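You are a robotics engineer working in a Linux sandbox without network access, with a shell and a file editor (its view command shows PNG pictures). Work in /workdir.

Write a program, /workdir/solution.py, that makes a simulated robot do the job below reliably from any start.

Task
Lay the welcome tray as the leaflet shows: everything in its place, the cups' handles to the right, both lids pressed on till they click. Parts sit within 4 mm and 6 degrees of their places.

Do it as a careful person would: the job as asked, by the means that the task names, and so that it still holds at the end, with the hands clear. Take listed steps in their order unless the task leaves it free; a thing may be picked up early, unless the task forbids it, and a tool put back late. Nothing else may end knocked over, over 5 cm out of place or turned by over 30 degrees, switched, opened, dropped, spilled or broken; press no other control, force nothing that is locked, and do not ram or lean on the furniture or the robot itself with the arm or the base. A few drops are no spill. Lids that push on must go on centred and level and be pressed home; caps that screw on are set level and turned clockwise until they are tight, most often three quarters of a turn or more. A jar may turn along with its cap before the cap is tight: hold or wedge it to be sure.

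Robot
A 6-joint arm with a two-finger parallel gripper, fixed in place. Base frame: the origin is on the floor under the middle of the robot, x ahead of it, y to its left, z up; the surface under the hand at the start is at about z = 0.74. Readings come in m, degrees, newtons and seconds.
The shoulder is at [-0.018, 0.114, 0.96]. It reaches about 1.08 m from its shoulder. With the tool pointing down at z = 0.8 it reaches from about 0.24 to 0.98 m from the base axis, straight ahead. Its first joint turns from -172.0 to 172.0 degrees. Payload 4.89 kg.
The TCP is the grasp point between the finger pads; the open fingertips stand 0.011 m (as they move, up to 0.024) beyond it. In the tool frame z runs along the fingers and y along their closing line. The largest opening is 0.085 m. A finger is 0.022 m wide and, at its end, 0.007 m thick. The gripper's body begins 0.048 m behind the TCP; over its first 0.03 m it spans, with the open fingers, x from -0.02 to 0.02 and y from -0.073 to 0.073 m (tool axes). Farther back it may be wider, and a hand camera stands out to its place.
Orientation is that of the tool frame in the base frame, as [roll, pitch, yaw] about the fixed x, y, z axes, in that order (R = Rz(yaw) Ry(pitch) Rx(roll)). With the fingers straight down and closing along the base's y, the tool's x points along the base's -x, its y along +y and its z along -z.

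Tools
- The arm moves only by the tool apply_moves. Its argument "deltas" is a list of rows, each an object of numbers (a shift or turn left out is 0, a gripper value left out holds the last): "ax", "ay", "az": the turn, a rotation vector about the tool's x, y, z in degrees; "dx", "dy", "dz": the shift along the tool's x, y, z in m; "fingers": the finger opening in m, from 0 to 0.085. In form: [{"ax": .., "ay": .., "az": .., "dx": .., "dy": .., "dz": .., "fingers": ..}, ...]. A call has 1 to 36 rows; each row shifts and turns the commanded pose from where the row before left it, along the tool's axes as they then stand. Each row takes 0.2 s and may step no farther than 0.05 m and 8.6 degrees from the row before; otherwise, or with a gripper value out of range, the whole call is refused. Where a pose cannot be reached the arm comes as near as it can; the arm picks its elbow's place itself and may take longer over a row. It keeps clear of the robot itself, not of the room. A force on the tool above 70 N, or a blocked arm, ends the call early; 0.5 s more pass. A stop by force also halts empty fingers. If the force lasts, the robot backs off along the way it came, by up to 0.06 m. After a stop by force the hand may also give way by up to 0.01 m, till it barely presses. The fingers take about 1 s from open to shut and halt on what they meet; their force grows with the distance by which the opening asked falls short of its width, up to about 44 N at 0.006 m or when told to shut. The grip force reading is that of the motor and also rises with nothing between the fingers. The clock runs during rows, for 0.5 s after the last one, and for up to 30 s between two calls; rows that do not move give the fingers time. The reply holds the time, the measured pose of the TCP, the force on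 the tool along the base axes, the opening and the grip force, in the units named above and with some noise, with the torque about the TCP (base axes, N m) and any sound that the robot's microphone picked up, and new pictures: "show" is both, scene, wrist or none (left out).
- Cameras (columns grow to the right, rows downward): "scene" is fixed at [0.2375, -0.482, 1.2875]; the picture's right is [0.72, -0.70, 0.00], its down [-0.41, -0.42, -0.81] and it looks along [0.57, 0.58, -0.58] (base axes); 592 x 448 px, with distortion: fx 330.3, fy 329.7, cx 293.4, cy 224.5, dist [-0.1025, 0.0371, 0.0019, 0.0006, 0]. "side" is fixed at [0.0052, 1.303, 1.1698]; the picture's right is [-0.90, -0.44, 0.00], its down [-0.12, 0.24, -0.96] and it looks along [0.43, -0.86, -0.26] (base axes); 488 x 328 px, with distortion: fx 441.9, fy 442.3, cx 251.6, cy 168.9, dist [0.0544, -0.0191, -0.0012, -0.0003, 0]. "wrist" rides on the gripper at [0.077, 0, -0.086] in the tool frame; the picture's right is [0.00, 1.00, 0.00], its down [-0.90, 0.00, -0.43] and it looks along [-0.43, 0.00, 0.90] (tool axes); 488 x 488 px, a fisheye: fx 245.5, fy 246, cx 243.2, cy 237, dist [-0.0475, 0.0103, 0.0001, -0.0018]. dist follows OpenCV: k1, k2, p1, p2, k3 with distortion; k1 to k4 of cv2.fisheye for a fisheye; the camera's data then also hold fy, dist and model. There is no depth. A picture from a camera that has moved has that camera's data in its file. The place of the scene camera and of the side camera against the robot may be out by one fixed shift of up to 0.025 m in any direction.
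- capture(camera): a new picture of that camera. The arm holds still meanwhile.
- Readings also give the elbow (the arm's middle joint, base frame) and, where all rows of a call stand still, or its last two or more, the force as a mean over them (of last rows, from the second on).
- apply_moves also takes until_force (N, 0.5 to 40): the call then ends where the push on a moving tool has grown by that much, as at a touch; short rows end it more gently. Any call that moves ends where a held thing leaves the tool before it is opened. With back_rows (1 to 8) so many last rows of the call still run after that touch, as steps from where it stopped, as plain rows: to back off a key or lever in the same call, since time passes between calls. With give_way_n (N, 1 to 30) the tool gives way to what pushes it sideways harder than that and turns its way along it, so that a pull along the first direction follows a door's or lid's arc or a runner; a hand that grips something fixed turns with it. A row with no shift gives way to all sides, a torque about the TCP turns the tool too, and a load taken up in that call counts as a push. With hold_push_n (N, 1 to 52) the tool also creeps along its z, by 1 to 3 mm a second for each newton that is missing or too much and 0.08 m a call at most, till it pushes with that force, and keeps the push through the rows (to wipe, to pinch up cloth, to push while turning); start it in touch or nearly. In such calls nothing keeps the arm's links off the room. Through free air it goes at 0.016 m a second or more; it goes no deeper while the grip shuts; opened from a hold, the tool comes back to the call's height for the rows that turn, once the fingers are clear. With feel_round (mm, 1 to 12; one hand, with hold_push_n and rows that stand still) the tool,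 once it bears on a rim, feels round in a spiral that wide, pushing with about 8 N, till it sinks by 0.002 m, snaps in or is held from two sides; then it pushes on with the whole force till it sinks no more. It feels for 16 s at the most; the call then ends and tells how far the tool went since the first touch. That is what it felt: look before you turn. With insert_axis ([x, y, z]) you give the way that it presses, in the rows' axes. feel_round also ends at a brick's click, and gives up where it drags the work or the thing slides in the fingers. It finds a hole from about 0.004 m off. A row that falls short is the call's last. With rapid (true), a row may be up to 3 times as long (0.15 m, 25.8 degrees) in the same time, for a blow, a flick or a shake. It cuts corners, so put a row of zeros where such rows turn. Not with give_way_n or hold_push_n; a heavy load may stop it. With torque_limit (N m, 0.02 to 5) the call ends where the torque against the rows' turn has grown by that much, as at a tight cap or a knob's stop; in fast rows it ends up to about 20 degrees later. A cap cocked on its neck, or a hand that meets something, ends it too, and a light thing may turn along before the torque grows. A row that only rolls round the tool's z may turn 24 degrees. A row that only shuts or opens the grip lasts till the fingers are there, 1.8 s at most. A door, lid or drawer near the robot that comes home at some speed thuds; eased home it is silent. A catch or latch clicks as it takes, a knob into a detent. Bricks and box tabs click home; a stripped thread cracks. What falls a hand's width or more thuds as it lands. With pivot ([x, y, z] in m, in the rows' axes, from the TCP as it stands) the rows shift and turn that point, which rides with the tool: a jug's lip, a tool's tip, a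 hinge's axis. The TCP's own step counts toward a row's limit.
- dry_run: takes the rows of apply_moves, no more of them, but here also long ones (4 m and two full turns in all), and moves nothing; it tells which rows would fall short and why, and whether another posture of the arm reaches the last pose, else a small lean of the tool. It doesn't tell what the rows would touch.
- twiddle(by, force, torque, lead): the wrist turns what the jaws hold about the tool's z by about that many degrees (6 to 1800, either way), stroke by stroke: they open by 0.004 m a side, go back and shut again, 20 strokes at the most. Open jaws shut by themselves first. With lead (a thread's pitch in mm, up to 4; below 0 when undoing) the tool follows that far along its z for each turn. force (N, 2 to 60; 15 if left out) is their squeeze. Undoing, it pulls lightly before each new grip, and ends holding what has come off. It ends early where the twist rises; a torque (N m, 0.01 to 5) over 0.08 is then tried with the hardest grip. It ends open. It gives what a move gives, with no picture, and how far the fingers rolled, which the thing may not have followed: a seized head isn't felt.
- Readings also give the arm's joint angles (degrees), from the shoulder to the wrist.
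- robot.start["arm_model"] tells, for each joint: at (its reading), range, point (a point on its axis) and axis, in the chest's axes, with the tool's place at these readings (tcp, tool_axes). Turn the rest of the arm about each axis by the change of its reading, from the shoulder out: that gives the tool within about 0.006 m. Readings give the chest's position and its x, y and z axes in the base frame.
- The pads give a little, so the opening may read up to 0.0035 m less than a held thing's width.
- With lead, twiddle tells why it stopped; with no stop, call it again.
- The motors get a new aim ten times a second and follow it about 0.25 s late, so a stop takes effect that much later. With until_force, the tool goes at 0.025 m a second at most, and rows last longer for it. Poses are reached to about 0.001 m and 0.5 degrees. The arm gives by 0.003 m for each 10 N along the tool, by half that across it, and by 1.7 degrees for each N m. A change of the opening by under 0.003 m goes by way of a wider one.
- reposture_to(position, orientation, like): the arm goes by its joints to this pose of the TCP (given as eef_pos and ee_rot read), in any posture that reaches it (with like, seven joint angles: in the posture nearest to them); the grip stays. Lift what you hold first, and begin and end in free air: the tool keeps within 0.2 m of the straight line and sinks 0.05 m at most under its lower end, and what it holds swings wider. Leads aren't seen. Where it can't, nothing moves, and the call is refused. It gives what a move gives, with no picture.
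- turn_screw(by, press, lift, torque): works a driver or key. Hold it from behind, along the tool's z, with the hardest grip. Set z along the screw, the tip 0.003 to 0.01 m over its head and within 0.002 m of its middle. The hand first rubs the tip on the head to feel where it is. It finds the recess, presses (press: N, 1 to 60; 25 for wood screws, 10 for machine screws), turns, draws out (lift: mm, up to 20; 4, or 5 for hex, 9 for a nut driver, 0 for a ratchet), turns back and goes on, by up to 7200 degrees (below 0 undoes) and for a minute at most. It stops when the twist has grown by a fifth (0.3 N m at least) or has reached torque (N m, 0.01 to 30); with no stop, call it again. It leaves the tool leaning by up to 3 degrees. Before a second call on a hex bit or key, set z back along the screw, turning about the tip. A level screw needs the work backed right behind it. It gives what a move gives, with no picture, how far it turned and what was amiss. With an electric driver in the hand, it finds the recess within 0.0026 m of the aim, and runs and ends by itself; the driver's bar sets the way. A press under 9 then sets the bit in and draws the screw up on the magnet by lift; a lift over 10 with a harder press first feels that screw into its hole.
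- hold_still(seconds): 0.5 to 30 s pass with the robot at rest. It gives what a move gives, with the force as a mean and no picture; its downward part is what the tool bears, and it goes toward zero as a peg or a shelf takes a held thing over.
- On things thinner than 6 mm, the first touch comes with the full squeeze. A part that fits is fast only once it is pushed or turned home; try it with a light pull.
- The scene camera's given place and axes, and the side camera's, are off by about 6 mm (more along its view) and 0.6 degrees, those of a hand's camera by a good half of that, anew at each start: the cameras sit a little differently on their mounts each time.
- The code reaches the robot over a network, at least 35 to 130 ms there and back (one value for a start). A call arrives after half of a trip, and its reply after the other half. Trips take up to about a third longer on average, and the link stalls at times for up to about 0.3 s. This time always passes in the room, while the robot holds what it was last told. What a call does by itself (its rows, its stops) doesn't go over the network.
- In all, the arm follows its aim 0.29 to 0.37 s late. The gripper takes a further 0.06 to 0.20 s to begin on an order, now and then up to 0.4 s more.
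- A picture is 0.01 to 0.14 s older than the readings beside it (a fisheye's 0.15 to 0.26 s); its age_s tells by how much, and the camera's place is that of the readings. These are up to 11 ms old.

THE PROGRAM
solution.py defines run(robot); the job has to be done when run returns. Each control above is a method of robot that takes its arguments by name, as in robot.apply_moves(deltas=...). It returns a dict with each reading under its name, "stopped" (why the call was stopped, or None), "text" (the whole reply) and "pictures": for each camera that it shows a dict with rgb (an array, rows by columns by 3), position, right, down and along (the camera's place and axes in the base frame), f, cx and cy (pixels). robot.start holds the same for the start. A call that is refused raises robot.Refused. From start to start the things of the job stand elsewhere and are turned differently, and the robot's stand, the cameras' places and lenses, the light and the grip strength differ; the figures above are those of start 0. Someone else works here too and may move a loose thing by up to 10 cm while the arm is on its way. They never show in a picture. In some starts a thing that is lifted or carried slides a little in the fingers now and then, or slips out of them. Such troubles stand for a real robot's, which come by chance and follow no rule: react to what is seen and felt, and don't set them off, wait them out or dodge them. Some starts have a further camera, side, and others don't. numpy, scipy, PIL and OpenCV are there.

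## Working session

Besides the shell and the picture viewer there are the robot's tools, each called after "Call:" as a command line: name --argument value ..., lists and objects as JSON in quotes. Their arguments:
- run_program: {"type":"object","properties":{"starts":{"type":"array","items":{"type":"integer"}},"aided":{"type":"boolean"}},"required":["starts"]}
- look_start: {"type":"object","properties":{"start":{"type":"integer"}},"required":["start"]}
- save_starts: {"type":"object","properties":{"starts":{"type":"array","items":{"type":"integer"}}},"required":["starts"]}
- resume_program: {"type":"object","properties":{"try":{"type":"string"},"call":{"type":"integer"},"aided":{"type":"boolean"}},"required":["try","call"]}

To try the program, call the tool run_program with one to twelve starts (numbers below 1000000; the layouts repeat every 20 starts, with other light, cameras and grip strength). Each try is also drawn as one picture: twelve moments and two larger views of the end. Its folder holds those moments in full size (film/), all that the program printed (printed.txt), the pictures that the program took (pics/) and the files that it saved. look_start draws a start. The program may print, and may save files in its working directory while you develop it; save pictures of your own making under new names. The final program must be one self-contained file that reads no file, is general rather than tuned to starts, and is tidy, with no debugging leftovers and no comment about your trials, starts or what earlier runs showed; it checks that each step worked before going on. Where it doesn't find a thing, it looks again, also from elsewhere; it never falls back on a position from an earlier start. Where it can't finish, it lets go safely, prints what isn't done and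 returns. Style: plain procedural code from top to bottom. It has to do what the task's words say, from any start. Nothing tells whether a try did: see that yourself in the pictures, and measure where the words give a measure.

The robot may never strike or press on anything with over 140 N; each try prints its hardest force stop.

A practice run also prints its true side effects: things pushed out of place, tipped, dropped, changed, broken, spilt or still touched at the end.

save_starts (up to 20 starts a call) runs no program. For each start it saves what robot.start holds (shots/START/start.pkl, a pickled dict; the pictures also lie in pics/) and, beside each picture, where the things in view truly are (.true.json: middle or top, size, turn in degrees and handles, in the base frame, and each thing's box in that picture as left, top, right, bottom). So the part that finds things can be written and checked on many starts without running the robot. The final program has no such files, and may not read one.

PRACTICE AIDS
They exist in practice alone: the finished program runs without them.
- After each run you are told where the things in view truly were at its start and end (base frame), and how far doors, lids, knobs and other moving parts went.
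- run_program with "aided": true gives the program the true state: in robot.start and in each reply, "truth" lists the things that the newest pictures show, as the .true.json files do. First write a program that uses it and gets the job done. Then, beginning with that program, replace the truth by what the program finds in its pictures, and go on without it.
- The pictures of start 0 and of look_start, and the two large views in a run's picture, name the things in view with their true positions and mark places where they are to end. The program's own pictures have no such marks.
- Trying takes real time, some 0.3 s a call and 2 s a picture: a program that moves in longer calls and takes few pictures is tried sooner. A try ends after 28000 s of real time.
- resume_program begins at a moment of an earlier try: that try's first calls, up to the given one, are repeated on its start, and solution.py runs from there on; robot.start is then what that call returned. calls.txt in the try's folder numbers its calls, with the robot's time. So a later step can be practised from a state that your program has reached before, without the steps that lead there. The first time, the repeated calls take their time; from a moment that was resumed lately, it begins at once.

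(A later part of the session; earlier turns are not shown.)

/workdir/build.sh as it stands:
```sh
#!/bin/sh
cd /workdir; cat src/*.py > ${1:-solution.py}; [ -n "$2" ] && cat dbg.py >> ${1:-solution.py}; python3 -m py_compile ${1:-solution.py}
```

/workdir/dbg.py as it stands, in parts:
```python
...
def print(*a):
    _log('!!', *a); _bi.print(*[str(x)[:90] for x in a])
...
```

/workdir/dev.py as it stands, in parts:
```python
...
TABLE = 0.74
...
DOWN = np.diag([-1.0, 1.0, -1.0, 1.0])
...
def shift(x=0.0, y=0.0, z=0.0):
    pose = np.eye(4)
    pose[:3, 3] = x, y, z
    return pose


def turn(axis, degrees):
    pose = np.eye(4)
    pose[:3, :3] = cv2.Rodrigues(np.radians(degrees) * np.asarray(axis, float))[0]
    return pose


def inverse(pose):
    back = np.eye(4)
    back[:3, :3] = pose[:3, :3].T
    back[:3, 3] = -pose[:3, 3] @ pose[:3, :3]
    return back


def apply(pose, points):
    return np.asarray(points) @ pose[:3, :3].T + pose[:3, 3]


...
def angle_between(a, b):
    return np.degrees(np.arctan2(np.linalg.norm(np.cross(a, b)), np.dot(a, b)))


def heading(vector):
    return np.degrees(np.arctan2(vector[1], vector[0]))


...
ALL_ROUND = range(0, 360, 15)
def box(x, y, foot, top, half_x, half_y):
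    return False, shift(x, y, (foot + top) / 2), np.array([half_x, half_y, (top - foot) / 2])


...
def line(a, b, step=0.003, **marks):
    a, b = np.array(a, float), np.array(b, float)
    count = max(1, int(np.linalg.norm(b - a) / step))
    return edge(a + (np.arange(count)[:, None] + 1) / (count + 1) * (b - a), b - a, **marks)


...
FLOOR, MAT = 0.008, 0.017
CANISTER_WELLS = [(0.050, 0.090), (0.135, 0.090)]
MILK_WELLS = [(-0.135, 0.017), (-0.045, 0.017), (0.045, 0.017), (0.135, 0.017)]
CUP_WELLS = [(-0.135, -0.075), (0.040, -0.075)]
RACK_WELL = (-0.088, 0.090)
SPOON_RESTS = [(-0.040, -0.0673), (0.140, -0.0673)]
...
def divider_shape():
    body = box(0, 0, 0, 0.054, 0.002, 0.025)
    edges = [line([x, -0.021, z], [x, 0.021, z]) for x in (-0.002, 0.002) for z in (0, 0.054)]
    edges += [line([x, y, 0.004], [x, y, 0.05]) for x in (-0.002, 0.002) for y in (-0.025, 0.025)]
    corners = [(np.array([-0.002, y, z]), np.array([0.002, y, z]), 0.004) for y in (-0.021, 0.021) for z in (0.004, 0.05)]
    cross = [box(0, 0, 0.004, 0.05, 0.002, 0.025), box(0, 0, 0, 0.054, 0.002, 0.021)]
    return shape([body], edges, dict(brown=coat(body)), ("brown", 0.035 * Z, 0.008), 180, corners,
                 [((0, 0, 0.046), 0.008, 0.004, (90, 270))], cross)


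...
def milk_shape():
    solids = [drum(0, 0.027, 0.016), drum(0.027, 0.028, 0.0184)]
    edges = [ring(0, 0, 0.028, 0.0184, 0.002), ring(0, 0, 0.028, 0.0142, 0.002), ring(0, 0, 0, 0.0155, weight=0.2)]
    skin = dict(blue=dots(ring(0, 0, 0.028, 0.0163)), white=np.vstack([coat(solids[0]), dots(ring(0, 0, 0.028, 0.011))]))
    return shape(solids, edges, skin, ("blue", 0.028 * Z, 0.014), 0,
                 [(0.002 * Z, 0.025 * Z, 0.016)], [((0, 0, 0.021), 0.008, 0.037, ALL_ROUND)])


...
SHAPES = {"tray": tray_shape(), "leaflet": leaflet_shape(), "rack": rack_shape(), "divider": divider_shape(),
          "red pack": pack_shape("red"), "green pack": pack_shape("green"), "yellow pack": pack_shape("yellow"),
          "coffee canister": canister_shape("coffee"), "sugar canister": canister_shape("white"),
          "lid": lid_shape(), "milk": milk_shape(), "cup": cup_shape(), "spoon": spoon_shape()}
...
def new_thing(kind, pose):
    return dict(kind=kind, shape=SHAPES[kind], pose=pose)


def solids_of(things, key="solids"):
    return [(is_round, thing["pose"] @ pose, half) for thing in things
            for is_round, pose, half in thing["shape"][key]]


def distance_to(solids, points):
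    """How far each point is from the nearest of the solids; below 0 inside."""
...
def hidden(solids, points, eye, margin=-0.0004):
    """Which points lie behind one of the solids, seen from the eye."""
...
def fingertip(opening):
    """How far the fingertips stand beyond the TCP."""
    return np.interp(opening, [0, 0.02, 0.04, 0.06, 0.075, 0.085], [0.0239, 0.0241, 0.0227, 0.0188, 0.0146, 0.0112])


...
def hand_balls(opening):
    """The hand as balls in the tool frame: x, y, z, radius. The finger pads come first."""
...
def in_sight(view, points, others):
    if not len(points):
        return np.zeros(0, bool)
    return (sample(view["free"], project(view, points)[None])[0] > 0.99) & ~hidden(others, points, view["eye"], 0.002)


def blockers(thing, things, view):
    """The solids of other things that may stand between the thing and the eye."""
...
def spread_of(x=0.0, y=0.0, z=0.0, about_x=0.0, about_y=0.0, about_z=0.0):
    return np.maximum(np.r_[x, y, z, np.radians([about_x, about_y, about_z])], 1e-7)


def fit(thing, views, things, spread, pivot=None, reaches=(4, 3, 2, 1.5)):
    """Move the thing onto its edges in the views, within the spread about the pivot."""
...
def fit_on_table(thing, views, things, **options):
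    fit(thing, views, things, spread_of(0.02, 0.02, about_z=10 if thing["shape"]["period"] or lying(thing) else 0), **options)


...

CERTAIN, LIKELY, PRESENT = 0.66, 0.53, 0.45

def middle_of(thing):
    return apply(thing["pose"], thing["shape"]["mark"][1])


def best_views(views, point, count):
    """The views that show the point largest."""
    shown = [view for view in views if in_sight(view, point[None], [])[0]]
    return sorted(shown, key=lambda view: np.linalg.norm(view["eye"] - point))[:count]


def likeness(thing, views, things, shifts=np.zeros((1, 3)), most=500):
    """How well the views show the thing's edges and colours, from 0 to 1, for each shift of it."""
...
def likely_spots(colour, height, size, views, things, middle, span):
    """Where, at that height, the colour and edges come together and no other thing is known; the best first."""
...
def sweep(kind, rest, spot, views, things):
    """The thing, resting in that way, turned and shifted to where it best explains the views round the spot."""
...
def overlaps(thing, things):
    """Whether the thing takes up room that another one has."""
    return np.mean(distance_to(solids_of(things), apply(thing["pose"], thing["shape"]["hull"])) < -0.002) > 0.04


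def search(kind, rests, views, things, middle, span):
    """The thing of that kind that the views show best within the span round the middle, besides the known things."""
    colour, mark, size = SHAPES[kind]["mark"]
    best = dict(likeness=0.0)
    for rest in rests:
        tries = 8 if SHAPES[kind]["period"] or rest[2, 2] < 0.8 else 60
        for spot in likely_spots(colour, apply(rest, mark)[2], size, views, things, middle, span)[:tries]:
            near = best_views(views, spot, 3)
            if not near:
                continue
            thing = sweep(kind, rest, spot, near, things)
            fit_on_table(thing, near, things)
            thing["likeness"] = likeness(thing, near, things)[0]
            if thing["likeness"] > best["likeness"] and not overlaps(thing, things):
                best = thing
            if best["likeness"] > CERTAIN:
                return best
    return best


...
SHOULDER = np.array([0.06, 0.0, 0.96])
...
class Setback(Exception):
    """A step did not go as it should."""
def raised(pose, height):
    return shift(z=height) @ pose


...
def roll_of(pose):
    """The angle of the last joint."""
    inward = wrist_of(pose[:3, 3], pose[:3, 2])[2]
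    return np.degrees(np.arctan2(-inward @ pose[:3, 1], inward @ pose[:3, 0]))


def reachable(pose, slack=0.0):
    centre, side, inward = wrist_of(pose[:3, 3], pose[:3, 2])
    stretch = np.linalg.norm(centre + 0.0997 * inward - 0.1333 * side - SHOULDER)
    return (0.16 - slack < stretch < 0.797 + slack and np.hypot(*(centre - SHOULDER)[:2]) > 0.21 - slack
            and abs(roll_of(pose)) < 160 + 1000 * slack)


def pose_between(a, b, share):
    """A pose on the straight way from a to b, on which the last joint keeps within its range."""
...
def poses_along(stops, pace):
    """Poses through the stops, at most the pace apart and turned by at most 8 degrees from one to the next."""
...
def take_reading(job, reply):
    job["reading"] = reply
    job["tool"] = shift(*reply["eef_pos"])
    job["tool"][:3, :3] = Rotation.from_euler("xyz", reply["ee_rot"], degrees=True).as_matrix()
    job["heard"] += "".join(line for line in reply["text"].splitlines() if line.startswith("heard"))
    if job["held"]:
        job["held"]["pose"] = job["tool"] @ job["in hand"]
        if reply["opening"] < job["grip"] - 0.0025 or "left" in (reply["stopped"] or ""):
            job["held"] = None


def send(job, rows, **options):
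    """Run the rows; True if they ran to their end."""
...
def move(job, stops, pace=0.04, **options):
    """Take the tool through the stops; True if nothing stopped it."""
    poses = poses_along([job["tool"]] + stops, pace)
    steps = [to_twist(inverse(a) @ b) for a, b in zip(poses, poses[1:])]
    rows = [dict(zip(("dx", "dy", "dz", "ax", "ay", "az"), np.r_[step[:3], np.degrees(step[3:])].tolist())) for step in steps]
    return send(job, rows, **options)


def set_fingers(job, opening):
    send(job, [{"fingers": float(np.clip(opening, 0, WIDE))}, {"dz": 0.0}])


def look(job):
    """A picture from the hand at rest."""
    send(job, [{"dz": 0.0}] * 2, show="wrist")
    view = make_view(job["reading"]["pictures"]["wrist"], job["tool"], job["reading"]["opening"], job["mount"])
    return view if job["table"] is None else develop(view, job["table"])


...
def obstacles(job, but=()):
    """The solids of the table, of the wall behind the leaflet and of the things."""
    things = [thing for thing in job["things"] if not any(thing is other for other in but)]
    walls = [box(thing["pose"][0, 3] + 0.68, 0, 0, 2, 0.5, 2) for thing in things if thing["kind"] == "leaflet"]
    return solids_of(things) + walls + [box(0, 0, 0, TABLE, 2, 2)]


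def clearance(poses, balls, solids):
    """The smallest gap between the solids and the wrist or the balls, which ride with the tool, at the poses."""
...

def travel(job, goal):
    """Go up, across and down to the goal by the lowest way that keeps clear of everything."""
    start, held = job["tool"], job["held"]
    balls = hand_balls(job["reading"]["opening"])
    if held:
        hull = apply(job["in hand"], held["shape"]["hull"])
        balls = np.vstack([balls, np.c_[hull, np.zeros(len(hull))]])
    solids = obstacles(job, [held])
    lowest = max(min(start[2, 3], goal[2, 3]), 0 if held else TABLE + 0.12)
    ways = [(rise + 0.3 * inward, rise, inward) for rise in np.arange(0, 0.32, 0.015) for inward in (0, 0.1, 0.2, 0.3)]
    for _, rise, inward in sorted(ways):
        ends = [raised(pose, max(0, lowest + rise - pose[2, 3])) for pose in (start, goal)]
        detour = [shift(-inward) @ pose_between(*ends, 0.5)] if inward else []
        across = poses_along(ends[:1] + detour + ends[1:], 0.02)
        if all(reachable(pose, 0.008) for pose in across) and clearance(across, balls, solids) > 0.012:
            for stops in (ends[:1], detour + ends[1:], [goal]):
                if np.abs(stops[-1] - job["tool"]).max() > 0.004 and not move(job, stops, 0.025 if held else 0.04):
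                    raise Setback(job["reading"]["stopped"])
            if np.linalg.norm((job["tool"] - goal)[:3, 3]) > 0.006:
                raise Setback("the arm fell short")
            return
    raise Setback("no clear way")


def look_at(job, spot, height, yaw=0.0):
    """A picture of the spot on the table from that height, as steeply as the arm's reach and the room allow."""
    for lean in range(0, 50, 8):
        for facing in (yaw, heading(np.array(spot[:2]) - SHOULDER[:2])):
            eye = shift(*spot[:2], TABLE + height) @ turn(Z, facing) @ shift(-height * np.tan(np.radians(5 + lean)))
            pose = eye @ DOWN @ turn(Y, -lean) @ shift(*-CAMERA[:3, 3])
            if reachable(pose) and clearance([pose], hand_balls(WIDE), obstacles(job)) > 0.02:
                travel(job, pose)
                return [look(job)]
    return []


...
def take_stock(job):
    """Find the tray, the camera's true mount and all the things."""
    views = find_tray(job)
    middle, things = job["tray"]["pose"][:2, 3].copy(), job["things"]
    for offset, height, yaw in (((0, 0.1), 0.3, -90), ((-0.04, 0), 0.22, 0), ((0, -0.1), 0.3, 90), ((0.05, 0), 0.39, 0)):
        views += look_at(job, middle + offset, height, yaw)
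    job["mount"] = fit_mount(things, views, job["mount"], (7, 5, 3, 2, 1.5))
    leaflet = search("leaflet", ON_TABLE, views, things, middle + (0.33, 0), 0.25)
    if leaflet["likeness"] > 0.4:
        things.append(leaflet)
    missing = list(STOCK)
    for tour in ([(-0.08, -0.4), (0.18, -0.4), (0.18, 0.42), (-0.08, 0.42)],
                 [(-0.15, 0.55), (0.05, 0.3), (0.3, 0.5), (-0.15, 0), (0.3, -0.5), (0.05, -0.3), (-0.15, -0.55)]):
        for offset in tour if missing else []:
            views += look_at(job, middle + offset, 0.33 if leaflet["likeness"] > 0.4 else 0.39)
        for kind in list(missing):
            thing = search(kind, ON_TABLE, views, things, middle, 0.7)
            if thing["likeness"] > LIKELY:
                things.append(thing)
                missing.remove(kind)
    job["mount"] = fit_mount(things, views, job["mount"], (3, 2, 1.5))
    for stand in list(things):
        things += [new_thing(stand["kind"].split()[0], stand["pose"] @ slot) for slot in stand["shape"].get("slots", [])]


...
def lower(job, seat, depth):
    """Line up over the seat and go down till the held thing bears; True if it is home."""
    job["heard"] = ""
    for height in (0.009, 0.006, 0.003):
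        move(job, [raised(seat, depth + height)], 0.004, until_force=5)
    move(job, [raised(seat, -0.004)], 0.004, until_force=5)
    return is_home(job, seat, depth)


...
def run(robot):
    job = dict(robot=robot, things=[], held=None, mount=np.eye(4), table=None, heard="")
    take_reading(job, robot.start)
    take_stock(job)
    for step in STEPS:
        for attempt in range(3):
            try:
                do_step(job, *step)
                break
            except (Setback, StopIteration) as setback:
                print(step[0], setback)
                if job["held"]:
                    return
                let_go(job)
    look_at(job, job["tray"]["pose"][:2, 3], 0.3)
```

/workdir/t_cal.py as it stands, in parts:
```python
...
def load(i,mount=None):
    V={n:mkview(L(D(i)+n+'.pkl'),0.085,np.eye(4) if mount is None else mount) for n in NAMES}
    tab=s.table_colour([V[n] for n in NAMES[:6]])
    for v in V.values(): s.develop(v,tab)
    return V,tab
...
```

```bash
cd /workdir && export OMP_NUM_THREADS=1 OPENBLAS_NUM_THREADS=1 && cat > src/g_handle.py <<'E'
# ---------------------------------------------------------------- keeping track

NUDGES = np.stack(np.meshgrid(np.arange(-20, 21, 2), np.arange(-20, 21, 2), [0]), -1).reshape(-1, 3) / 1000
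SLIDES = np.stack(np.meshgrid(np.arange(-10, 11), [0], np.arange(-4, 17, 2)), -1).reshape(-1, 3) / 1000


def load_of(job, base):
    """The things that have been put on the base, or on those."""
    direct = [thing for thing in job["things"] if thing["base"] is base]
    return direct + [thing for carrier in direct for thing in load_of(job, carrier)]


def carry_along(job, base, before):
    """Let the load follow the base from where that was before."""
    for thing in load_of(job, base):
        thing["pose"] = base["pose"] @ inverse(before) @ thing["pose"]


def shows(view, thing, things):
    """Whether the view should show most of the thing from near by."""
    points = apply(thing["pose"], thing["shape"]["hull"])
    points = points[~hidden(solids_of([thing]), points, view["eye"])]
    return (np.linalg.norm(middle_of(thing) - view["eye"]) < 0.35
            and in_sight(view, points, blockers(thing, things, view)).mean() > 0.6)


def locate(job, thing, view, gain=-1.0):
    """Fit the thing to the view near where it was, if its likeness grows by the gain; gives the likeness."""
    things, before = job["things"], thing["pose"]
    scores = likeness(thing, [view], things, NUDGES)
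    thing["pose"] = shift(*NUDGES[np.argmax(scores - 3 * np.linalg.norm(NUDGES, axis=1))]) @ before
    fit_on_table(thing, [view], things)
    score, unmoved = likeness(thing, [view], things)[0], scores[len(NUDGES) // 2]
    if score < max(PRESENT, unmoved + gain):
        thing["pose"], score = before, unmoved
    return score


def rests_of(thing):
    """The ways in which the thing may have come to rest: standing, lying or leaning, on the table or on the mat."""
    tilted = [turn(Y, tilt) for tilt in ((0, 90, 65, 25) if thing["shape"]["holds"] else (0,))]
    return [raised(pose, floor - apply(pose, thing["shape"]["hull"])[:, 2].min())
            for pose in tilted for floor in (TABLE, TABLE + MAT)]


def find_again(job, thing):
    """Search ever wider round where the thing last was."""
    before, views, gone = thing["pose"], [], [thing] + load_of(job, thing)
    others = [other for other in job["things"] if not any(other is one for one in gone)]
    for offsets, span in (([(0, 0.06), (0, -0.06)], 0.16), ([(-0.12, -0.2), (0.1, 0), (-0.12, 0.2)], 0.35)):
        for offset in offsets:
            views += look_at(job, before[:2, 3] + offset, 0.27)
        found = search(thing["kind"], rests_of(thing), views, others, before[:2, 3], span, askew=True)
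        if found["likeness"] > LIKELY:
            thing["pose"], thing["lost"] = found["pose"], False
            carry_along(job, thing, before)
            return True
    return False


def review(job, view):
    """Bring the places of the loose things up to date; True if one had to be searched for."""
    missed = [thing for thing in loose_things(job)
              if not thing["lost"] and shows(view, thing, job["things"]) and locate(job, thing, view, 0.12) < ABSENT]
    for thing in missed:
        thing["lost"] = not find_again(job, thing)
    return bool(missed)


def follow_tray(job, view):
    """Fit the tray and its load to the view; False if it was gone and has been found elsewhere."""
    tray, before = job["tray"], job["tray"]["pose"]
    fit(tray, [view], job["things"], spread_of(0.002, 0.002, about_z=0.5))
    carry_along(job, tray, before)
    if likeness(tray, [view], job["things"])[0] > PRESENT:
        return True
    if find_again(job, tray):
        return False
    raise Setback("the tray was not found")


def fit_in_hand(job, view):
    """Find whether and how the held thing has slid between the pads."""
    thing, things, tool = job["held"], job["things"], job["tool"]
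    pads, start = tool @ shift(z=fingertip(job["reading"]["opening"]) - 0.006), thing["pose"]
    best, tries = (likeness(thing, [view], things)[0] + 0.03, start), []
    for tilt in range(-18, 19, 3):
        thing["pose"] = pads @ turn(Y, tilt) @ inverse(pads) @ start
        shifts, costs = SLIDES @ tool[:3, :3].T, np.abs(SLIDES) @ [6, 0, 3] + 0.004 * abs(tilt)
        scores = likeness(thing, [view], things, shifts) - costs
        tries.append((scores.max(), tilt, costs[scores.argmax()], shift(*shifts[scores.argmax()]) @ thing["pose"]))
    for _, _, cost, thing["pose"] in sorted(tries)[-3:]:
        fit(thing, [view], things, spread_of(0.001, 0.0003, 0.002, 0.5, 2, 2), pads, (3, 2, 1.5))
        best = max(best, (likeness(thing, [view], things)[0] - cost, thing["pose"]), key=lambda pair: pair[0])
    thing["pose"], job["in hand"] = best[1], inverse(tool) @ best[1]


# ---------------------------------------------------------------- choosing a grasp

def twins(thing, pose):
    """The poses that are as good as the given one, as the thing looks the same in them."""
    return [pose @ turn(Z, angle) for angle in range(0, 360, thing["shape"]["period"] or 15)]


def grasp_room(tool, width, opening, solids, own):
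    """The room that the hand has on its way down to the tool pose and while it shuts; -1 if out of reach."""
    if not all(reachable(raised(tool, height)) for height in (0, 0.1)):
        return -1.0
    way_down = [raised(tool, height) for height in (0, 0.012, 0.03, 0.06, 0.1)]
    return min(clearance(way_down, hand_balls(opening), solids + own), clearance([tool], hand_balls(width), solids))


def grasps_of(thing):
    """Cost, tool pose on the thing and width for each grasp that shuts level; the most upright first."""
    grasps = []
    for rank, (point, bite, width, spins) in enumerate(thing["shape"]["holds"]):
        for spin in spins:
            for lean in range(-72, 73, 8):
                grasp = shift(*point) @ turn(Z, spin) @ DOWN @ turn(Y, lean) @ shift(z=bite - fingertip(width))
                tool = thing["pose"] @ grasp
                tilts = np.array([angle_between(tool[:3, 2], -Z), abs(lean)])
                failures = sum(np.allclose(grasp, failed) for failed in thing["failed"])
                if tilts.max() < 73 and abs(tool[2, 1]) < 0.35:
                    cost = tilts.sum() / 16 + (tilts.max() / 45) ** 4 + 0.3 * rank + 5 * abs(tool[2, 1]) + 2 * failures
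                    grasps.append((cost, grasp, width))
    return sorted(grasps, key=lambda grasp: grasp[0])


def plan_grasp(job, thing, goals):
    """The best grasp that suits both where the thing is and one of the goals, or None."""
    solids, own = obstacles(job, [thing] + load_of(job, thing)), solids_of([thing])
    best, at_goal = dict(cost=np.inf), {}
    for least_cost, grasp, width in grasps_of(thing):
        if least_cost >= best["cost"]:
            break
        tool = thing["pose"] @ grasp
        room, opening = max((grasp_room(tool, width, width + gap, solids, own), width + gap) for gap in (0.009, 0.016))
        for goal in goals if room > 0.001 else []:
            key = tuple(np.round((goal @ grasp).ravel(), 4))
            if key not in at_goal:
                at_goal[key] = grasp_room(goal @ grasp, width, width + 0.009, solids, solids_of([dict(thing, pose=goal)]))
            rolls = np.array([roll_of(tool), roll_of(goal @ grasp)]) / 180
            cost = least_cost + rolls @ rolls + sum(max(0, 0.0045 - gap) / 0.002 for gap in (room, at_goal[key]))
            if at_goal[key] > 0.001 and cost < best["cost"]:
                best = dict(cost=cost, grasp=grasp, goal=goal, width=width, opening=opening)
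    return best if "grasp" in best else None


def free_spots(job, thing):
    """Upright poses for the thing on bare table, within the area that the things stood on; the best first."""
    (near, right), (far, left) = job["area"]
    spots = np.stack(np.meshgrid(np.arange(near, far, 0.02), np.arange(right, left, 0.02), [TABLE]), -1).reshape(-1, 3)
    size = np.linalg.norm(thing["shape"]["hull"][:, :2], axis=1).max()
    room = distance_to(solids_of([other for other in job["things"] if other is not thing]), spots) - size
    reach = np.linalg.norm(spots - SHOULDER, axis=1)
    cost = np.linalg.norm(spots - thing["pose"][:3, 3], axis=1) + 2 * np.abs(reach - 0.62) - 4 * np.minimum(room, 0.08)
    return [shift(*spot) @ turn(Z, yaw) for spot in spots[room > 0.02][np.argsort(cost[room > 0.02])][:12:4]
            for yaw in range(0, 360, 45)]


# ---------------------------------------------------------------- picking and placing

def lookout(tool, width):
    """Where the hand stands to see what is under the tool pose; beside it for a thin thing."""
    return raised(tool, max(0.06, TABLE + 0.125 - tool[2, 3])) @ shift(y=0.035 if width < 0.01 else 0)


def pick(job, thing, plan):
    """Look at the thing closely, go down on it and take it."""
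    planned = thing["pose"] @ plan["grasp"]
    travel(job, lookout(planned, plan["width"]))
    set_fingers(job, plan["opening"])
    view, places = look(job), [other["pose"] for other in job["things"]]
    thing["lost"] = locate(job, thing, view) < PRESENT
    if thing["lost"] or review(job, view):
        raise Setback("something has been moved")
    if max(np.linalg.norm((other["pose"] - pose)[:3, 3]) for other, pose in zip(job["things"], places)) > 0.005:
        raise Setback("something has shifted")
    tool = thing["pose"] @ plan["grasp"]
    move(job, [raised(tool, job["tool"][2, 3] - tool[2, 3])], 0.02)
    reached = all(move(job, [raised(tool, height)], 0.01, until_force=5) for height in (0.006, 0))
    if reached:
        set_fingers(job, plan["width"] - (0.0045 if thing["kind"] == "milk" or "pack" in thing["kind"] else 0.008))
    if not reached or abs(job["reading"]["opening"] - plan["width"]) > 0.0025:
        thing["failed"].append(plan["grasp"])
        raise Setback("the fingers missed it" if reached else "the hand touched something")
    across = shift(*thing["pose"][:3, 3]) @ turn(Z, heading(tool[:3, 1]))
    fit(thing, [look(job)], job["things"], spread_of(0.002, 0.0004, about_z=3 if thing["shape"]["period"] else 0), across)
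    thing["home"], thing["base"] = thing["pose"], None
    job["held"], job["in hand"], job["grip"] = thing, inverse(job["tool"]) @ thing["pose"], job["reading"]["opening"]


def let_go(job):
    """Open the fingers a little and go straight up."""
    job["held"] = None
    set_fingers(job, job["reading"]["opening"] + 0.009)
    move(job, [raised(job["tool"], max(0.0, TABLE + 0.135 - job["tool"][2, 3]))], 0.02)


def lower(job, seat, depth):
    """Line up over the seat and go down till the held thing bears."""
    for height in (depth + 0.009, depth + 0.006, depth + 0.003, -0.008):
        if not move(job, [raised(seat, height)], 0.004, until_force=5):
            break


def press_home(job, seat, depth, clicks):
    """Whether the held thing has sunk into its seat; one that clicks is pressed till it does."""
    sunk = job["tool"][2, 3] - seat[2, 3] < min(0.7 * depth, 0.012)
    if not clicks:
        return sunk
    for force in (20, 35):
        if sunk and (force == 20 or not job["heard"]):
            move(job, [raised(job["tool"], -0.016)], 0.002, until_force=force)
    return bool(job["heard"])


def place(job, goal, depth, base=None):
    """Carry the held thing over the goal, lower it by the depth of the fit and let go; gives the tool's pose there."""
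    thing, on_base = job["held"], inverse(base["pose"]) @ goal if base else None
    clicks = bool(base) and thing["kind"] == "lid"
    travel(job, raised(goal @ inverse(job["in hand"]), depth + 0.02))
    for attempt in range(4):
        view = look(job)
        if base and not follow_tray(job, view):
            return place(job, base["pose"] @ on_base, depth, base)
        fit_in_hand(job, view)
        if base and base is not job["tray"]:
            fit(base, [view], job["things"], spread_of(0.001, 0.001, about_z=0.5 if base["shape"]["period"] else 0))
        seat = (base["pose"] @ on_base if base else goal) @ inverse(job["in hand"])
        job["heard"] = ""
        lower(job, seat, depth)
        home = press_home(job, seat, depth, clicks)
        if attempt and not home:
            send(job, [{"dz": 0.0}] * 30, hold_push_n=8, feel_round=2 * attempt + 1, insert_axis=(-job["tool"][2, :3]).tolist())
            home = press_home(job, seat, depth, clicks)
        if home:
            thing["pose"] = seat @ job["in hand"]
            let_go(job)
            return seat
        move(job, [raised(job["tool"], 0.008), raised(seat, depth + 0.016)], 0.01)
    raise Setback("it did not go in")


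E
cat > src/h_run.py <<'E'
# ---------------------------------------------------------------- the job

# The leaflet's steps: the part, the thing that it goes on, its place there, and how deep it sinks in.
STEPS = ([("rack", "tray", shift(*RACK_WELL, FLOOR), 0.009)]
         + [("divider", "rack", shift(x, 0, 0.004), 0.032) for x in (-0.025, 0.025)]
         + [(colour + " pack", "rack", shift(x, 0, 0.004), 0.054)
            for colour, x in (("red", -0.05), ("green", 0), ("yellow", 0.05))]
         + [(kind + " canister", "tray", shift(*well, FLOOR), 0.009) for kind, well in zip(("coffee", "sugar"), CANISTER_WELLS)]
         + [("lid", kind + " canister", shift(z=0.052), 0.008) for kind in ("coffee", "sugar")]
         + [("milk", "tray", shift(*well, FLOOR), 0.009) for well in MILK_WELLS]
         + [("cup", "tray", shift(*well, FLOOR), 0.009) for well in CUP_WELLS]
         + [("spoon", "tray", shift(*rest, 0.0215), 0.005) for rest in SPOON_RESTS])


def in_place(thing, goal):
    """Whether the thing is well within the tolerance of the goal."""
    turned = min(angle_between(thing["pose"][:3, 0], pose[:3, 0]) for pose in twins(thing, goal))
    return np.linalg.norm((thing["pose"] - goal)[:3, 3]) < 0.003 and (turned < 3.5 or not thing["shape"]["period"])


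def inspect(job, step):
    """Look closely at the part that has been put in; the step is done if it sits in its place."""
    thing = step["thing"]
    travel(job, step["base"]["pose"] @ step["lookout"])
    view = look(job)
    if not follow_tray(job, view):
        return inspect(job, step)
    thing["lost"] = locate(job, thing, view) < ABSENT
    goal = step["base"]["pose"] @ step["place"]
    step["done"] = not thing["lost"] and in_place(thing, goal)
    thing["base"] = step["base"] if step["done"] else None
    if step["done"]:
        thing["pose"] = min(twins(thing, thing["pose"]), key=lambda pose: np.abs(pose - goal).sum())
        review(job, view)


def choose_part(job, step, steps):
    """The step's own part, else the free one of its kind that is nearest to the robot."""
    free = [thing for thing in loose_things(job)
            if thing["kind"] == step["kind"] and not any(thing is other["thing"] for other in steps)]
    if step["thing"] is None and not free:
        raise Setback("it was not found")
    return step["thing"] or min(free, key=lambda thing: (thing["lost"], np.linalg.norm(thing["pose"][:3, 3] - SHOULDER)))


def try_step(job, step, steps):
    """Bring the part to its place, or first to a spot from which that can be done."""
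    thing = step["thing"] = choose_part(job, step, steps)
    if thing["lost"] and not find_again(job, thing):
        raise Setback("it was not found")
    plan = plan_grasp(job, thing, twins(thing, step["base"]["pose"] @ step["place"]))
    if plan:
        pick(job, thing, plan)
        seat = place(job, plan["goal"], step["depth"], step["base"])
        step["lookout"] = inverse(step["base"]["pose"]) @ lookout(seat, plan["width"])
        inspect(job, step)
        return
    plan = plan_grasp(job, thing, free_spots(job, thing)) if thing["kind"] != "divider" else None
    if not plan:
        raise Setback("there is no room to take hold of it")
    pick(job, thing, plan)
    place(job, plan["goal"], 0.012)


def recover(job, thing):
    """After a setback: put back what is held, get clear, and look round."""
    if job["held"]:
        place(job, job["held"]["home"], 0.012)
    else:
        let_go(job)
    for view in look_at(job, thing["pose"][:2, 3], 0.27) if thing and not thing["lost"] else []:
        review(job, view)


def do_step(job, step, steps):
    """Try the step a few times, once the thing that it builds on is in place."""
    bases = [job["tray"]] + [other["thing"] for other in steps if other["done"]]
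    step["base"] = next((base for base in bases if base["kind"] == step["on"]), None)
    for attempt in range(6):
        if step["done"] or step["base"] is None:
            return
        try:
            try_step(job, step, steps)
        except Setback as setback:
            print(f"{step['kind']}: {setback}")
            try:
                recover(job, step["thing"])
            except Setback:
                if job["held"]:
                    raise


def check_tray(job, steps):
    """Look over the tray, and closely at each part that does not seem to be in its place any more."""
    for view in look_at(job, job["tray"]["pose"][:2, 3], 0.27):
        follow_tray(job, view)
        for step in [step for step in steps if step["done"] and shows(view, step["thing"], job["things"])]:
            there = locate(job, step["thing"], view, 0.05) > ABSENT
            if not there or not in_place(step["thing"], step["base"]["pose"] @ step["place"]):
                inspect(job, step)


def withdraw(job):
    """Set down whatever is still held, and take the hand up clear of everything."""
    if job["held"]:
        move(job, [raised(job["tool"], TABLE - job["tool"][2, 3])], 0.005, until_force=4)
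        let_go(job)
    move(job, [raised(job["tool"], max(0.0, TABLE + 0.2 - job["tool"][2, 3]))])


def run(robot):
    job = dict(robot=robot, things=[], held=None, mount=np.eye(4), table=None, heard="")
    steps = [dict(kind=kind, on=on, place=pose, depth=depth, thing=None, done=False) for kind, on, pose, depth in STEPS]
    take_reading(job, robot.start)
    try:
        take_stock(job)
        for _ in range(3):
            for step in steps:
                do_step(job, step, steps)
            check_tray(job, steps)
            if all(step["done"] for step in steps):
                break
    except (Setback, robot.Refused) as trouble:
        print(f"Giving up: {trouble}")
    withdraw(job)
    left = [step["kind"] for step in steps if not step["done"]]
    print("Not done: " + ", ".join(left) if left else "The tray is laid.")
E
python3 - <<'E'
p='src/b_models.py'; t=open(p).read()
t=t.replace('''    return dict(kind=kind, shape=SHAPES[kind], pose=pose)''','''    """base: what it has been put on. lost: it is not where it was. failed: grasps that did not work."""
    return dict(kind=kind, shape=SHAPES[kind], pose=pose, base=None, lost=False, failed=[])''')
t=t.replace('''[(0.002 * Z, 0.025 * Z, 0.016)], [((0, 0, 0.021), 0.008, 0.037, ALL_ROUND)])''','''[(0.002 * Z, 0.025 * Z, 0.016)], [((0, 0, 0.0265), bite, 0.0368, ALL_ROUND) for bite in (0.0135, 0.008)])''')
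t=t.replace('''[((0, 0, 0.046), 0.008, 0.004, (90, 270))], cross)''','''[((0, 0, 0.046), 0.008, 0.004, (90, 270))] + edgeways, cross)''')
t=t.replace('''    cross = [box(''','''    edgeways = [((x, 0, 0.047), 0.004, 0.05, (0, 180)) for x in (-0.003, 0.003, -0.006, 0.006)]
    cross = [box(''')
open(p,'w').write(t)
p='src/d_find.py'; t=open(p).read()
t=t.replace("CERTAIN, LIKELY, PRESENT = 0.66, 0.53, 0.45","CERTAIN, LIKELY, PRESENT, ABSENT = 0.66, 0.53, 0.45, 0.3")
a=t.index('def search(')
t=t[:a]+'''def search(kind, rests, views, things, middle, span, askew=False):
    """The thing of that kind that the views show best within the span round the middle, besides the known things."""
    colour, mark, size = SHAPES[kind]["mark"]
    parts = [thing for thing in things if thing["shape"]["holds"] or not askew]
    best = dict(likeness=0.0)
    for rest in rests:
        tries = 5 if askew else 8 if SHAPES[kind]["period"] else 60
        for spot in likely_spots(colour, apply(rest, mark)[2], size, views, things, middle, span)[:tries]:
            near = best_views(views, spot, 3)
            if not near:
                continue
            thing = sweep(kind, rest, spot, near, things)
            fit_on_table(thing, near, things)
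            thing["likeness"] = likeness(thing, near, things)[0]
            if askew and thing["likeness"] > ABSENT:
                thing = fit_askew(thing, near, things)
            if thing["likeness"] > best["likeness"] and not overlaps(thing, parts):
                best = thing
            if best["likeness"] > CERTAIN and not askew:
                return best
    return best


'''
t=t.replace('''def search(''','''def fit_askew(thing, views, things):
    """The thing at any height and tilt, if that explains the views clearly better."""
    other = dict(thing)
    middle = shift(*apply(thing["pose"], thing["shape"]["hull"].mean(0)))
    fit(other, views, things, spread_of(0.01, 0.01, 0.01, 10, 10, 10), middle, (6, 5, 4, 3, 2, 1.5))
    other["likeness"] = likeness(other, views, things)[0] - 0.04
    return other if other["likeness"] > thing["likeness"] else thing


def search(''')
open(p,'w').write(t)
p='src/e_arm.py'; t=open(p).read()
t=t.replace('''    job["heard"] += "".join(line for line in reply["text"].splitlines() if line.startswith("heard"))
    if job["held"]:
        job["held"]["pose"] = job["tool"] @ job["in hand"]
        if reply["opening"] < job["grip"] - 0.0025 or "left" in (reply["stopped"] or ""):
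            job["held"] = None
''','''    sounds = " ".join(line for line in reply["text"].splitlines() if line.startswith("heard"))
    job["heard"] = job["heard"] or "snap" in sounds or "click" in sounds
    if job["held"]:
        job["held"]["pose"] = job["tool"] @ job["in hand"]
        if reply["opening"] < job["grip"] - 0.003 or "left the tool" in (reply["stopped"] or ""):
            job["held"]["lost"], job["held"] = True, None
            raise Setback("it slipped out of the fingers")
''')
a=t.index('def travel('); b=t.index('def look_at(')
t=t[:a]+'''def loose_things(job):
    return [thing for thing in job["things"] if thing["shape"]["holds"] and not thing["base"] and thing is not job["held"]]


def haunts(job):
    """Drums that cover wherever the loose things may have been moved to unseen."""
    drums = []
    for thing in loose_things(job):
        top = min(apply(thing["pose"], thing["shape"]["hull"])[:, 2].max(), TABLE + 0.09)
        drums.append((True, shift(*thing["pose"][:2, 3], TABLE), np.array([0.15, 0.15, top - TABLE])))
    return drums


def travel(job, goal):
    """Go up, across and down to the goal by the lowest way that keeps clear of everything."""
    start, held = job["tool"], job["held"]
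    balls = hand_balls(job["reading"]["opening"])
    if held:
        hull = apply(job["in hand"], held["shape"]["hull"])
        balls = np.vstack([balls, np.c_[hull, np.zeros(len(hull))]])
    solids = obstacles(job, [held]) + haunts(job)
    lowest = max(min(start[2, 3], goal[2, 3]), 0 if held else TABLE + 0.12)
    ways = [(rise + 0.5 * inward, rise, inward) for rise in np.arange(0, 0.32, 0.01) for inward in (0, 0.1, 0.2, 0.3)]
    for _, rise, inward in sorted(ways):
        ends = [raised(pose, max(0, lowest + rise - pose[2, 3])) for pose in (start, goal)]
        detour = [shift(-inward) @ pose_between(*ends, 0.5)] if inward else []
        across = poses_along(ends[:1] + detour + ends[1:], 0.02)
        if all(reachable(pose, 0.008) for pose in across) and clearance(across, balls, solids) > 0.015:
            for stops in (ends[:1], detour + ends[1:], [goal]):
                if np.abs(stops[-1] - job["tool"]).max() > 0.004 and not move(job, stops, 0.025 if held else 0.04):
                    raise Setback(job["reading"]["stopped"])
            if np.linalg.norm((job["tool"] - goal)[:3, 3]) > 0.006:
                raise Setback("the arm fell short")
            return
    raise Setback("there is no clear way")


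'''+t[b:]
open(p,'w').write(t)
for p in ('src/g_handle.py','src/h_run.py'):
    t=open(p).read().replace('job["heard"] = ""','job["heard"] = False').replace('heard="")','heard=False)').replace('return bool(job["heard"])','return job["heard"]'); open(p,'w').write(t)
p='src/f_survey.py'; t=open(p).read()
t=t.replace('''    for stand in list(things):''','''    places = [thing["pose"][:2, 3] for thing in things if thing["kind"] != "leaflet"]
    job["area"] = np.min(places, axis=0), np.max(places, axis=0)
    for stand in list(things):''')
open(p,'w').write(t)
E
./build.sh dev.py; cat > t_plan.py <<'E'
import dev as s, numpy as np, pickle, time, sys
for i in eval(sys.argv[1]):
    T=[s.new_thing(k,P) for k,P in pickle.load(open(f'v/det{i}.pkl','rb'))]
    for st in list(T): T+=[s.new_thing(st['kind'].split()[0],st['pose']@x) for x in st['shape'].get('slots',[])]
    job=dict(things=T,held=None); out=[]; t0=time.time()
    steps=[dict(kind=k,on=on,place=p,depth=d,thing=None) for k,on,p,d in s.STEPS]
    for st in steps:
        base=next(t for t in T if t['kind']==st['on']); t=st['thing']=s.choose_part(job,st,steps); kind=st['kind']
        p=s.plan_grasp(job,t,s.twins(t,base['pose']@st['place']))
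        out.append(kind[:2]+('NONE' if p is None else '%.1f'%p['cost']+('/%.0f'%l if (l:=s.angle_between(p['grasp'][:3,2],-s.Z))>1 else '')))
        t['base']=base; t['pose']=base['pose']@st['place']
    print(i,' '.join(out),'%.0fs'%(time.time()-t0),flush=True)
E
(python3 t_plan.py "range(10)" > v/p1.txt &  python3 t_plan.py "range(10,20)" > v/p2.txt; wait); cat v/p1.txt v/p2.txt
```

```text
0 ra1.6/8 di0.0 di0.0 re0.2 gr0.3 ye0.3 co0.0 su0.0 li1.4 li1.4 mi0.3 mi0.3 mi0.3 mi0.3 cu0.4 cu0.1 sp1.9/8 sp0.6 19s
1 ra0.3 di0.0 di0.0 re1.3/8 gr0.3 ye0.2 co0.0 su0.0 li1.4 li1.4 mi0.3 mi0.3 mi0.3 mi0.3 cu0.2 cu0.2 sp1.9/8 sp0.6 22s
2 ra0.3 di0.0 di0.0 re1.2/8 gr0.2 ye0.3 co0.0 su0.0 li1.4 li1.4 mi0.3 mi0.3 mi0.3 mi0.3 cu0.2 cu0.1 sp1.9/8 sp0.5 21s
3 ra0.9 di0.0 di0.0 re0.2 gr0.1 ye0.1 co1.0/8 su0.0 li1.4 li1.4 mi0.3 mi0.3 mi0.3 mi0.3 cu2.9/16 cu3.2/24 sp2.0/8 sp0.7 21s
4 ra0.3 di0.0 di0.0 re3.3/24 gr0.3 ye4.6/32 co0.0 su0.0 li1.4 li1.4 mi0.3 mi0.3 mi0.3 mi0.3 cu0.3 cu1.2/8 sp1.9/8 sp0.5 21s
5 ra0.2 di0.0 di0.0 re0.2 gr5.9/40 ye0.2 co0.0 su0.0 li1.4 li1.4 mi0.3 mi0.3 mi1.3/8 mi4.6/32 cu0.2 cu1.2/8 sp1.9/8 sp0.5 23s
6 ra0.3 di0.0 di0.1 re4.5/32 gr0.2 ye0.3 co0.0 su0.0 li1.4 li1.4 mi0.3 mi0.3 mi0.3 mi1.3/8 cu0.6 cu0.2 sp1.9/8 sp0.5 24s
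7 ra0.3 di0.1 di0.1 re2.2/16 gr1.2/8 ye2.3/16 co0.0 su0.0 li1.4 li1.4 mi0.3 mi0.3 mi0.3 mi0.3 cu0.1 cu0.4 sp1.9/8 sp0.5 19s
8 ra0.2 di0.0 di0.0 re0.2 gr0.2 ye1.3/8 co0.0 su0.0 li1.4 li1.4 mi0.3 mi0.3 mi0.4 mi0.3 cu0.2 cu0.2 sp1.9/8 sp0.6 20s
9 ra0.1 di0.2 di0.2 re3.1/24 gr0.0 ye0.0 co0.0 su0.0 li1.4 li1.4 mi0.3 mi0.3 mi0.3 mi0.3 cu0.1 cu0.5 sp2.1/8 sp0.8 22s
10 ra0.3 di0.0 di0.0 re3.4/24 gr0.2 ye6.0/40 co0.0 su0.0 li1.4 li1.4 mi0.3 mi0.3 mi0.3 mi0.3 cu0.1 cu0.6 sp1.9/8 sp0.5 22s
11 ra0.2 di0.0 di0.0 re0.2 gr0.2 ye0.2 co0.0 su0.0 li1.4 li1.4 mi0.3 mi0.3 mi0.3 mi0.3 cu0.1 cu0.2 sp1.9/8 sp0.6 21s
12 ra0.3 di0.0 di0.0 re0.2 gr0.2 ye2.3/16 co0.0 su0.0 li1.4 li1.4 mi0.3 mi0.3 mi0.3 mi0.3 cu0.2 cu0.5 sp1.9/8 sp0.6 19s
13 ra0.4 di0.0 di0.0 re0.3 gr0.4 ye0.2 co0.0 su0.0 li1.4 li1.4 mi0.3 mi0.3 mi0.3 mi0.3 cu0.3 cu0.3 sp1.9/8 sp0.6 20s
14 ra0.2 di0.0 di0.1 re0.2 gr0.2 ye1.2/8 co0.0 su0.0 li1.4 li1.4 mi0.3 mi0.3 mi0.3 mi0.3 cu0.5 cu0.1 sp1.9/8 sp0.5 21s
15 ra0.4 di0.0 di0.1 re0.3 gr0.3 ye0.2 co0.0 su0.0 li1.4 li1.4 mi0.3 mi0.3 mi0.3 mi3.4/24 cu0.2 cu0.6 sp2.4/8 sp1.0 20s
16 ra0.4 di0.0 di0.0 re2.0/8 gr0.3 ye0.3 co0.0 su0.0 li1.4 li1.4 mi0.3 mi0.3 mi0.3 mi0.3 cu0.2 cu0.3 sp1.9/8 sp0.6 20s
17 ra0.3 di0.0 di0.0 re0.2 gr0.4 ye2.3/16 co0.0 su0.0 li1.4 li1.4 mi0.3 mi0.3 mi0.3 mi0.3 cu0.4 cu0.1 sp1.9/8 sp0.6 20s
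18 ra0.3 di0.0 di0.0 re4.5/32 gr0.2 ye2.3/16 co0.0 su2.1/16 li1.4 li1.4 mi0.3 mi0.3 mi1.3/8 mi1.3/8 cu0.5 cu0.1 sp2.4/8 sp1.0 27s
19 ra0.3 di0.0 di0.0 re0.2 gr0.3 ye0.3 co0.0 su0.0 li1.4 li1.4 mi0.3 mi0.3 mi0.3 mi0.3 cu0.4 cu0.2 sp1.9/8 sp0.6 19s
```

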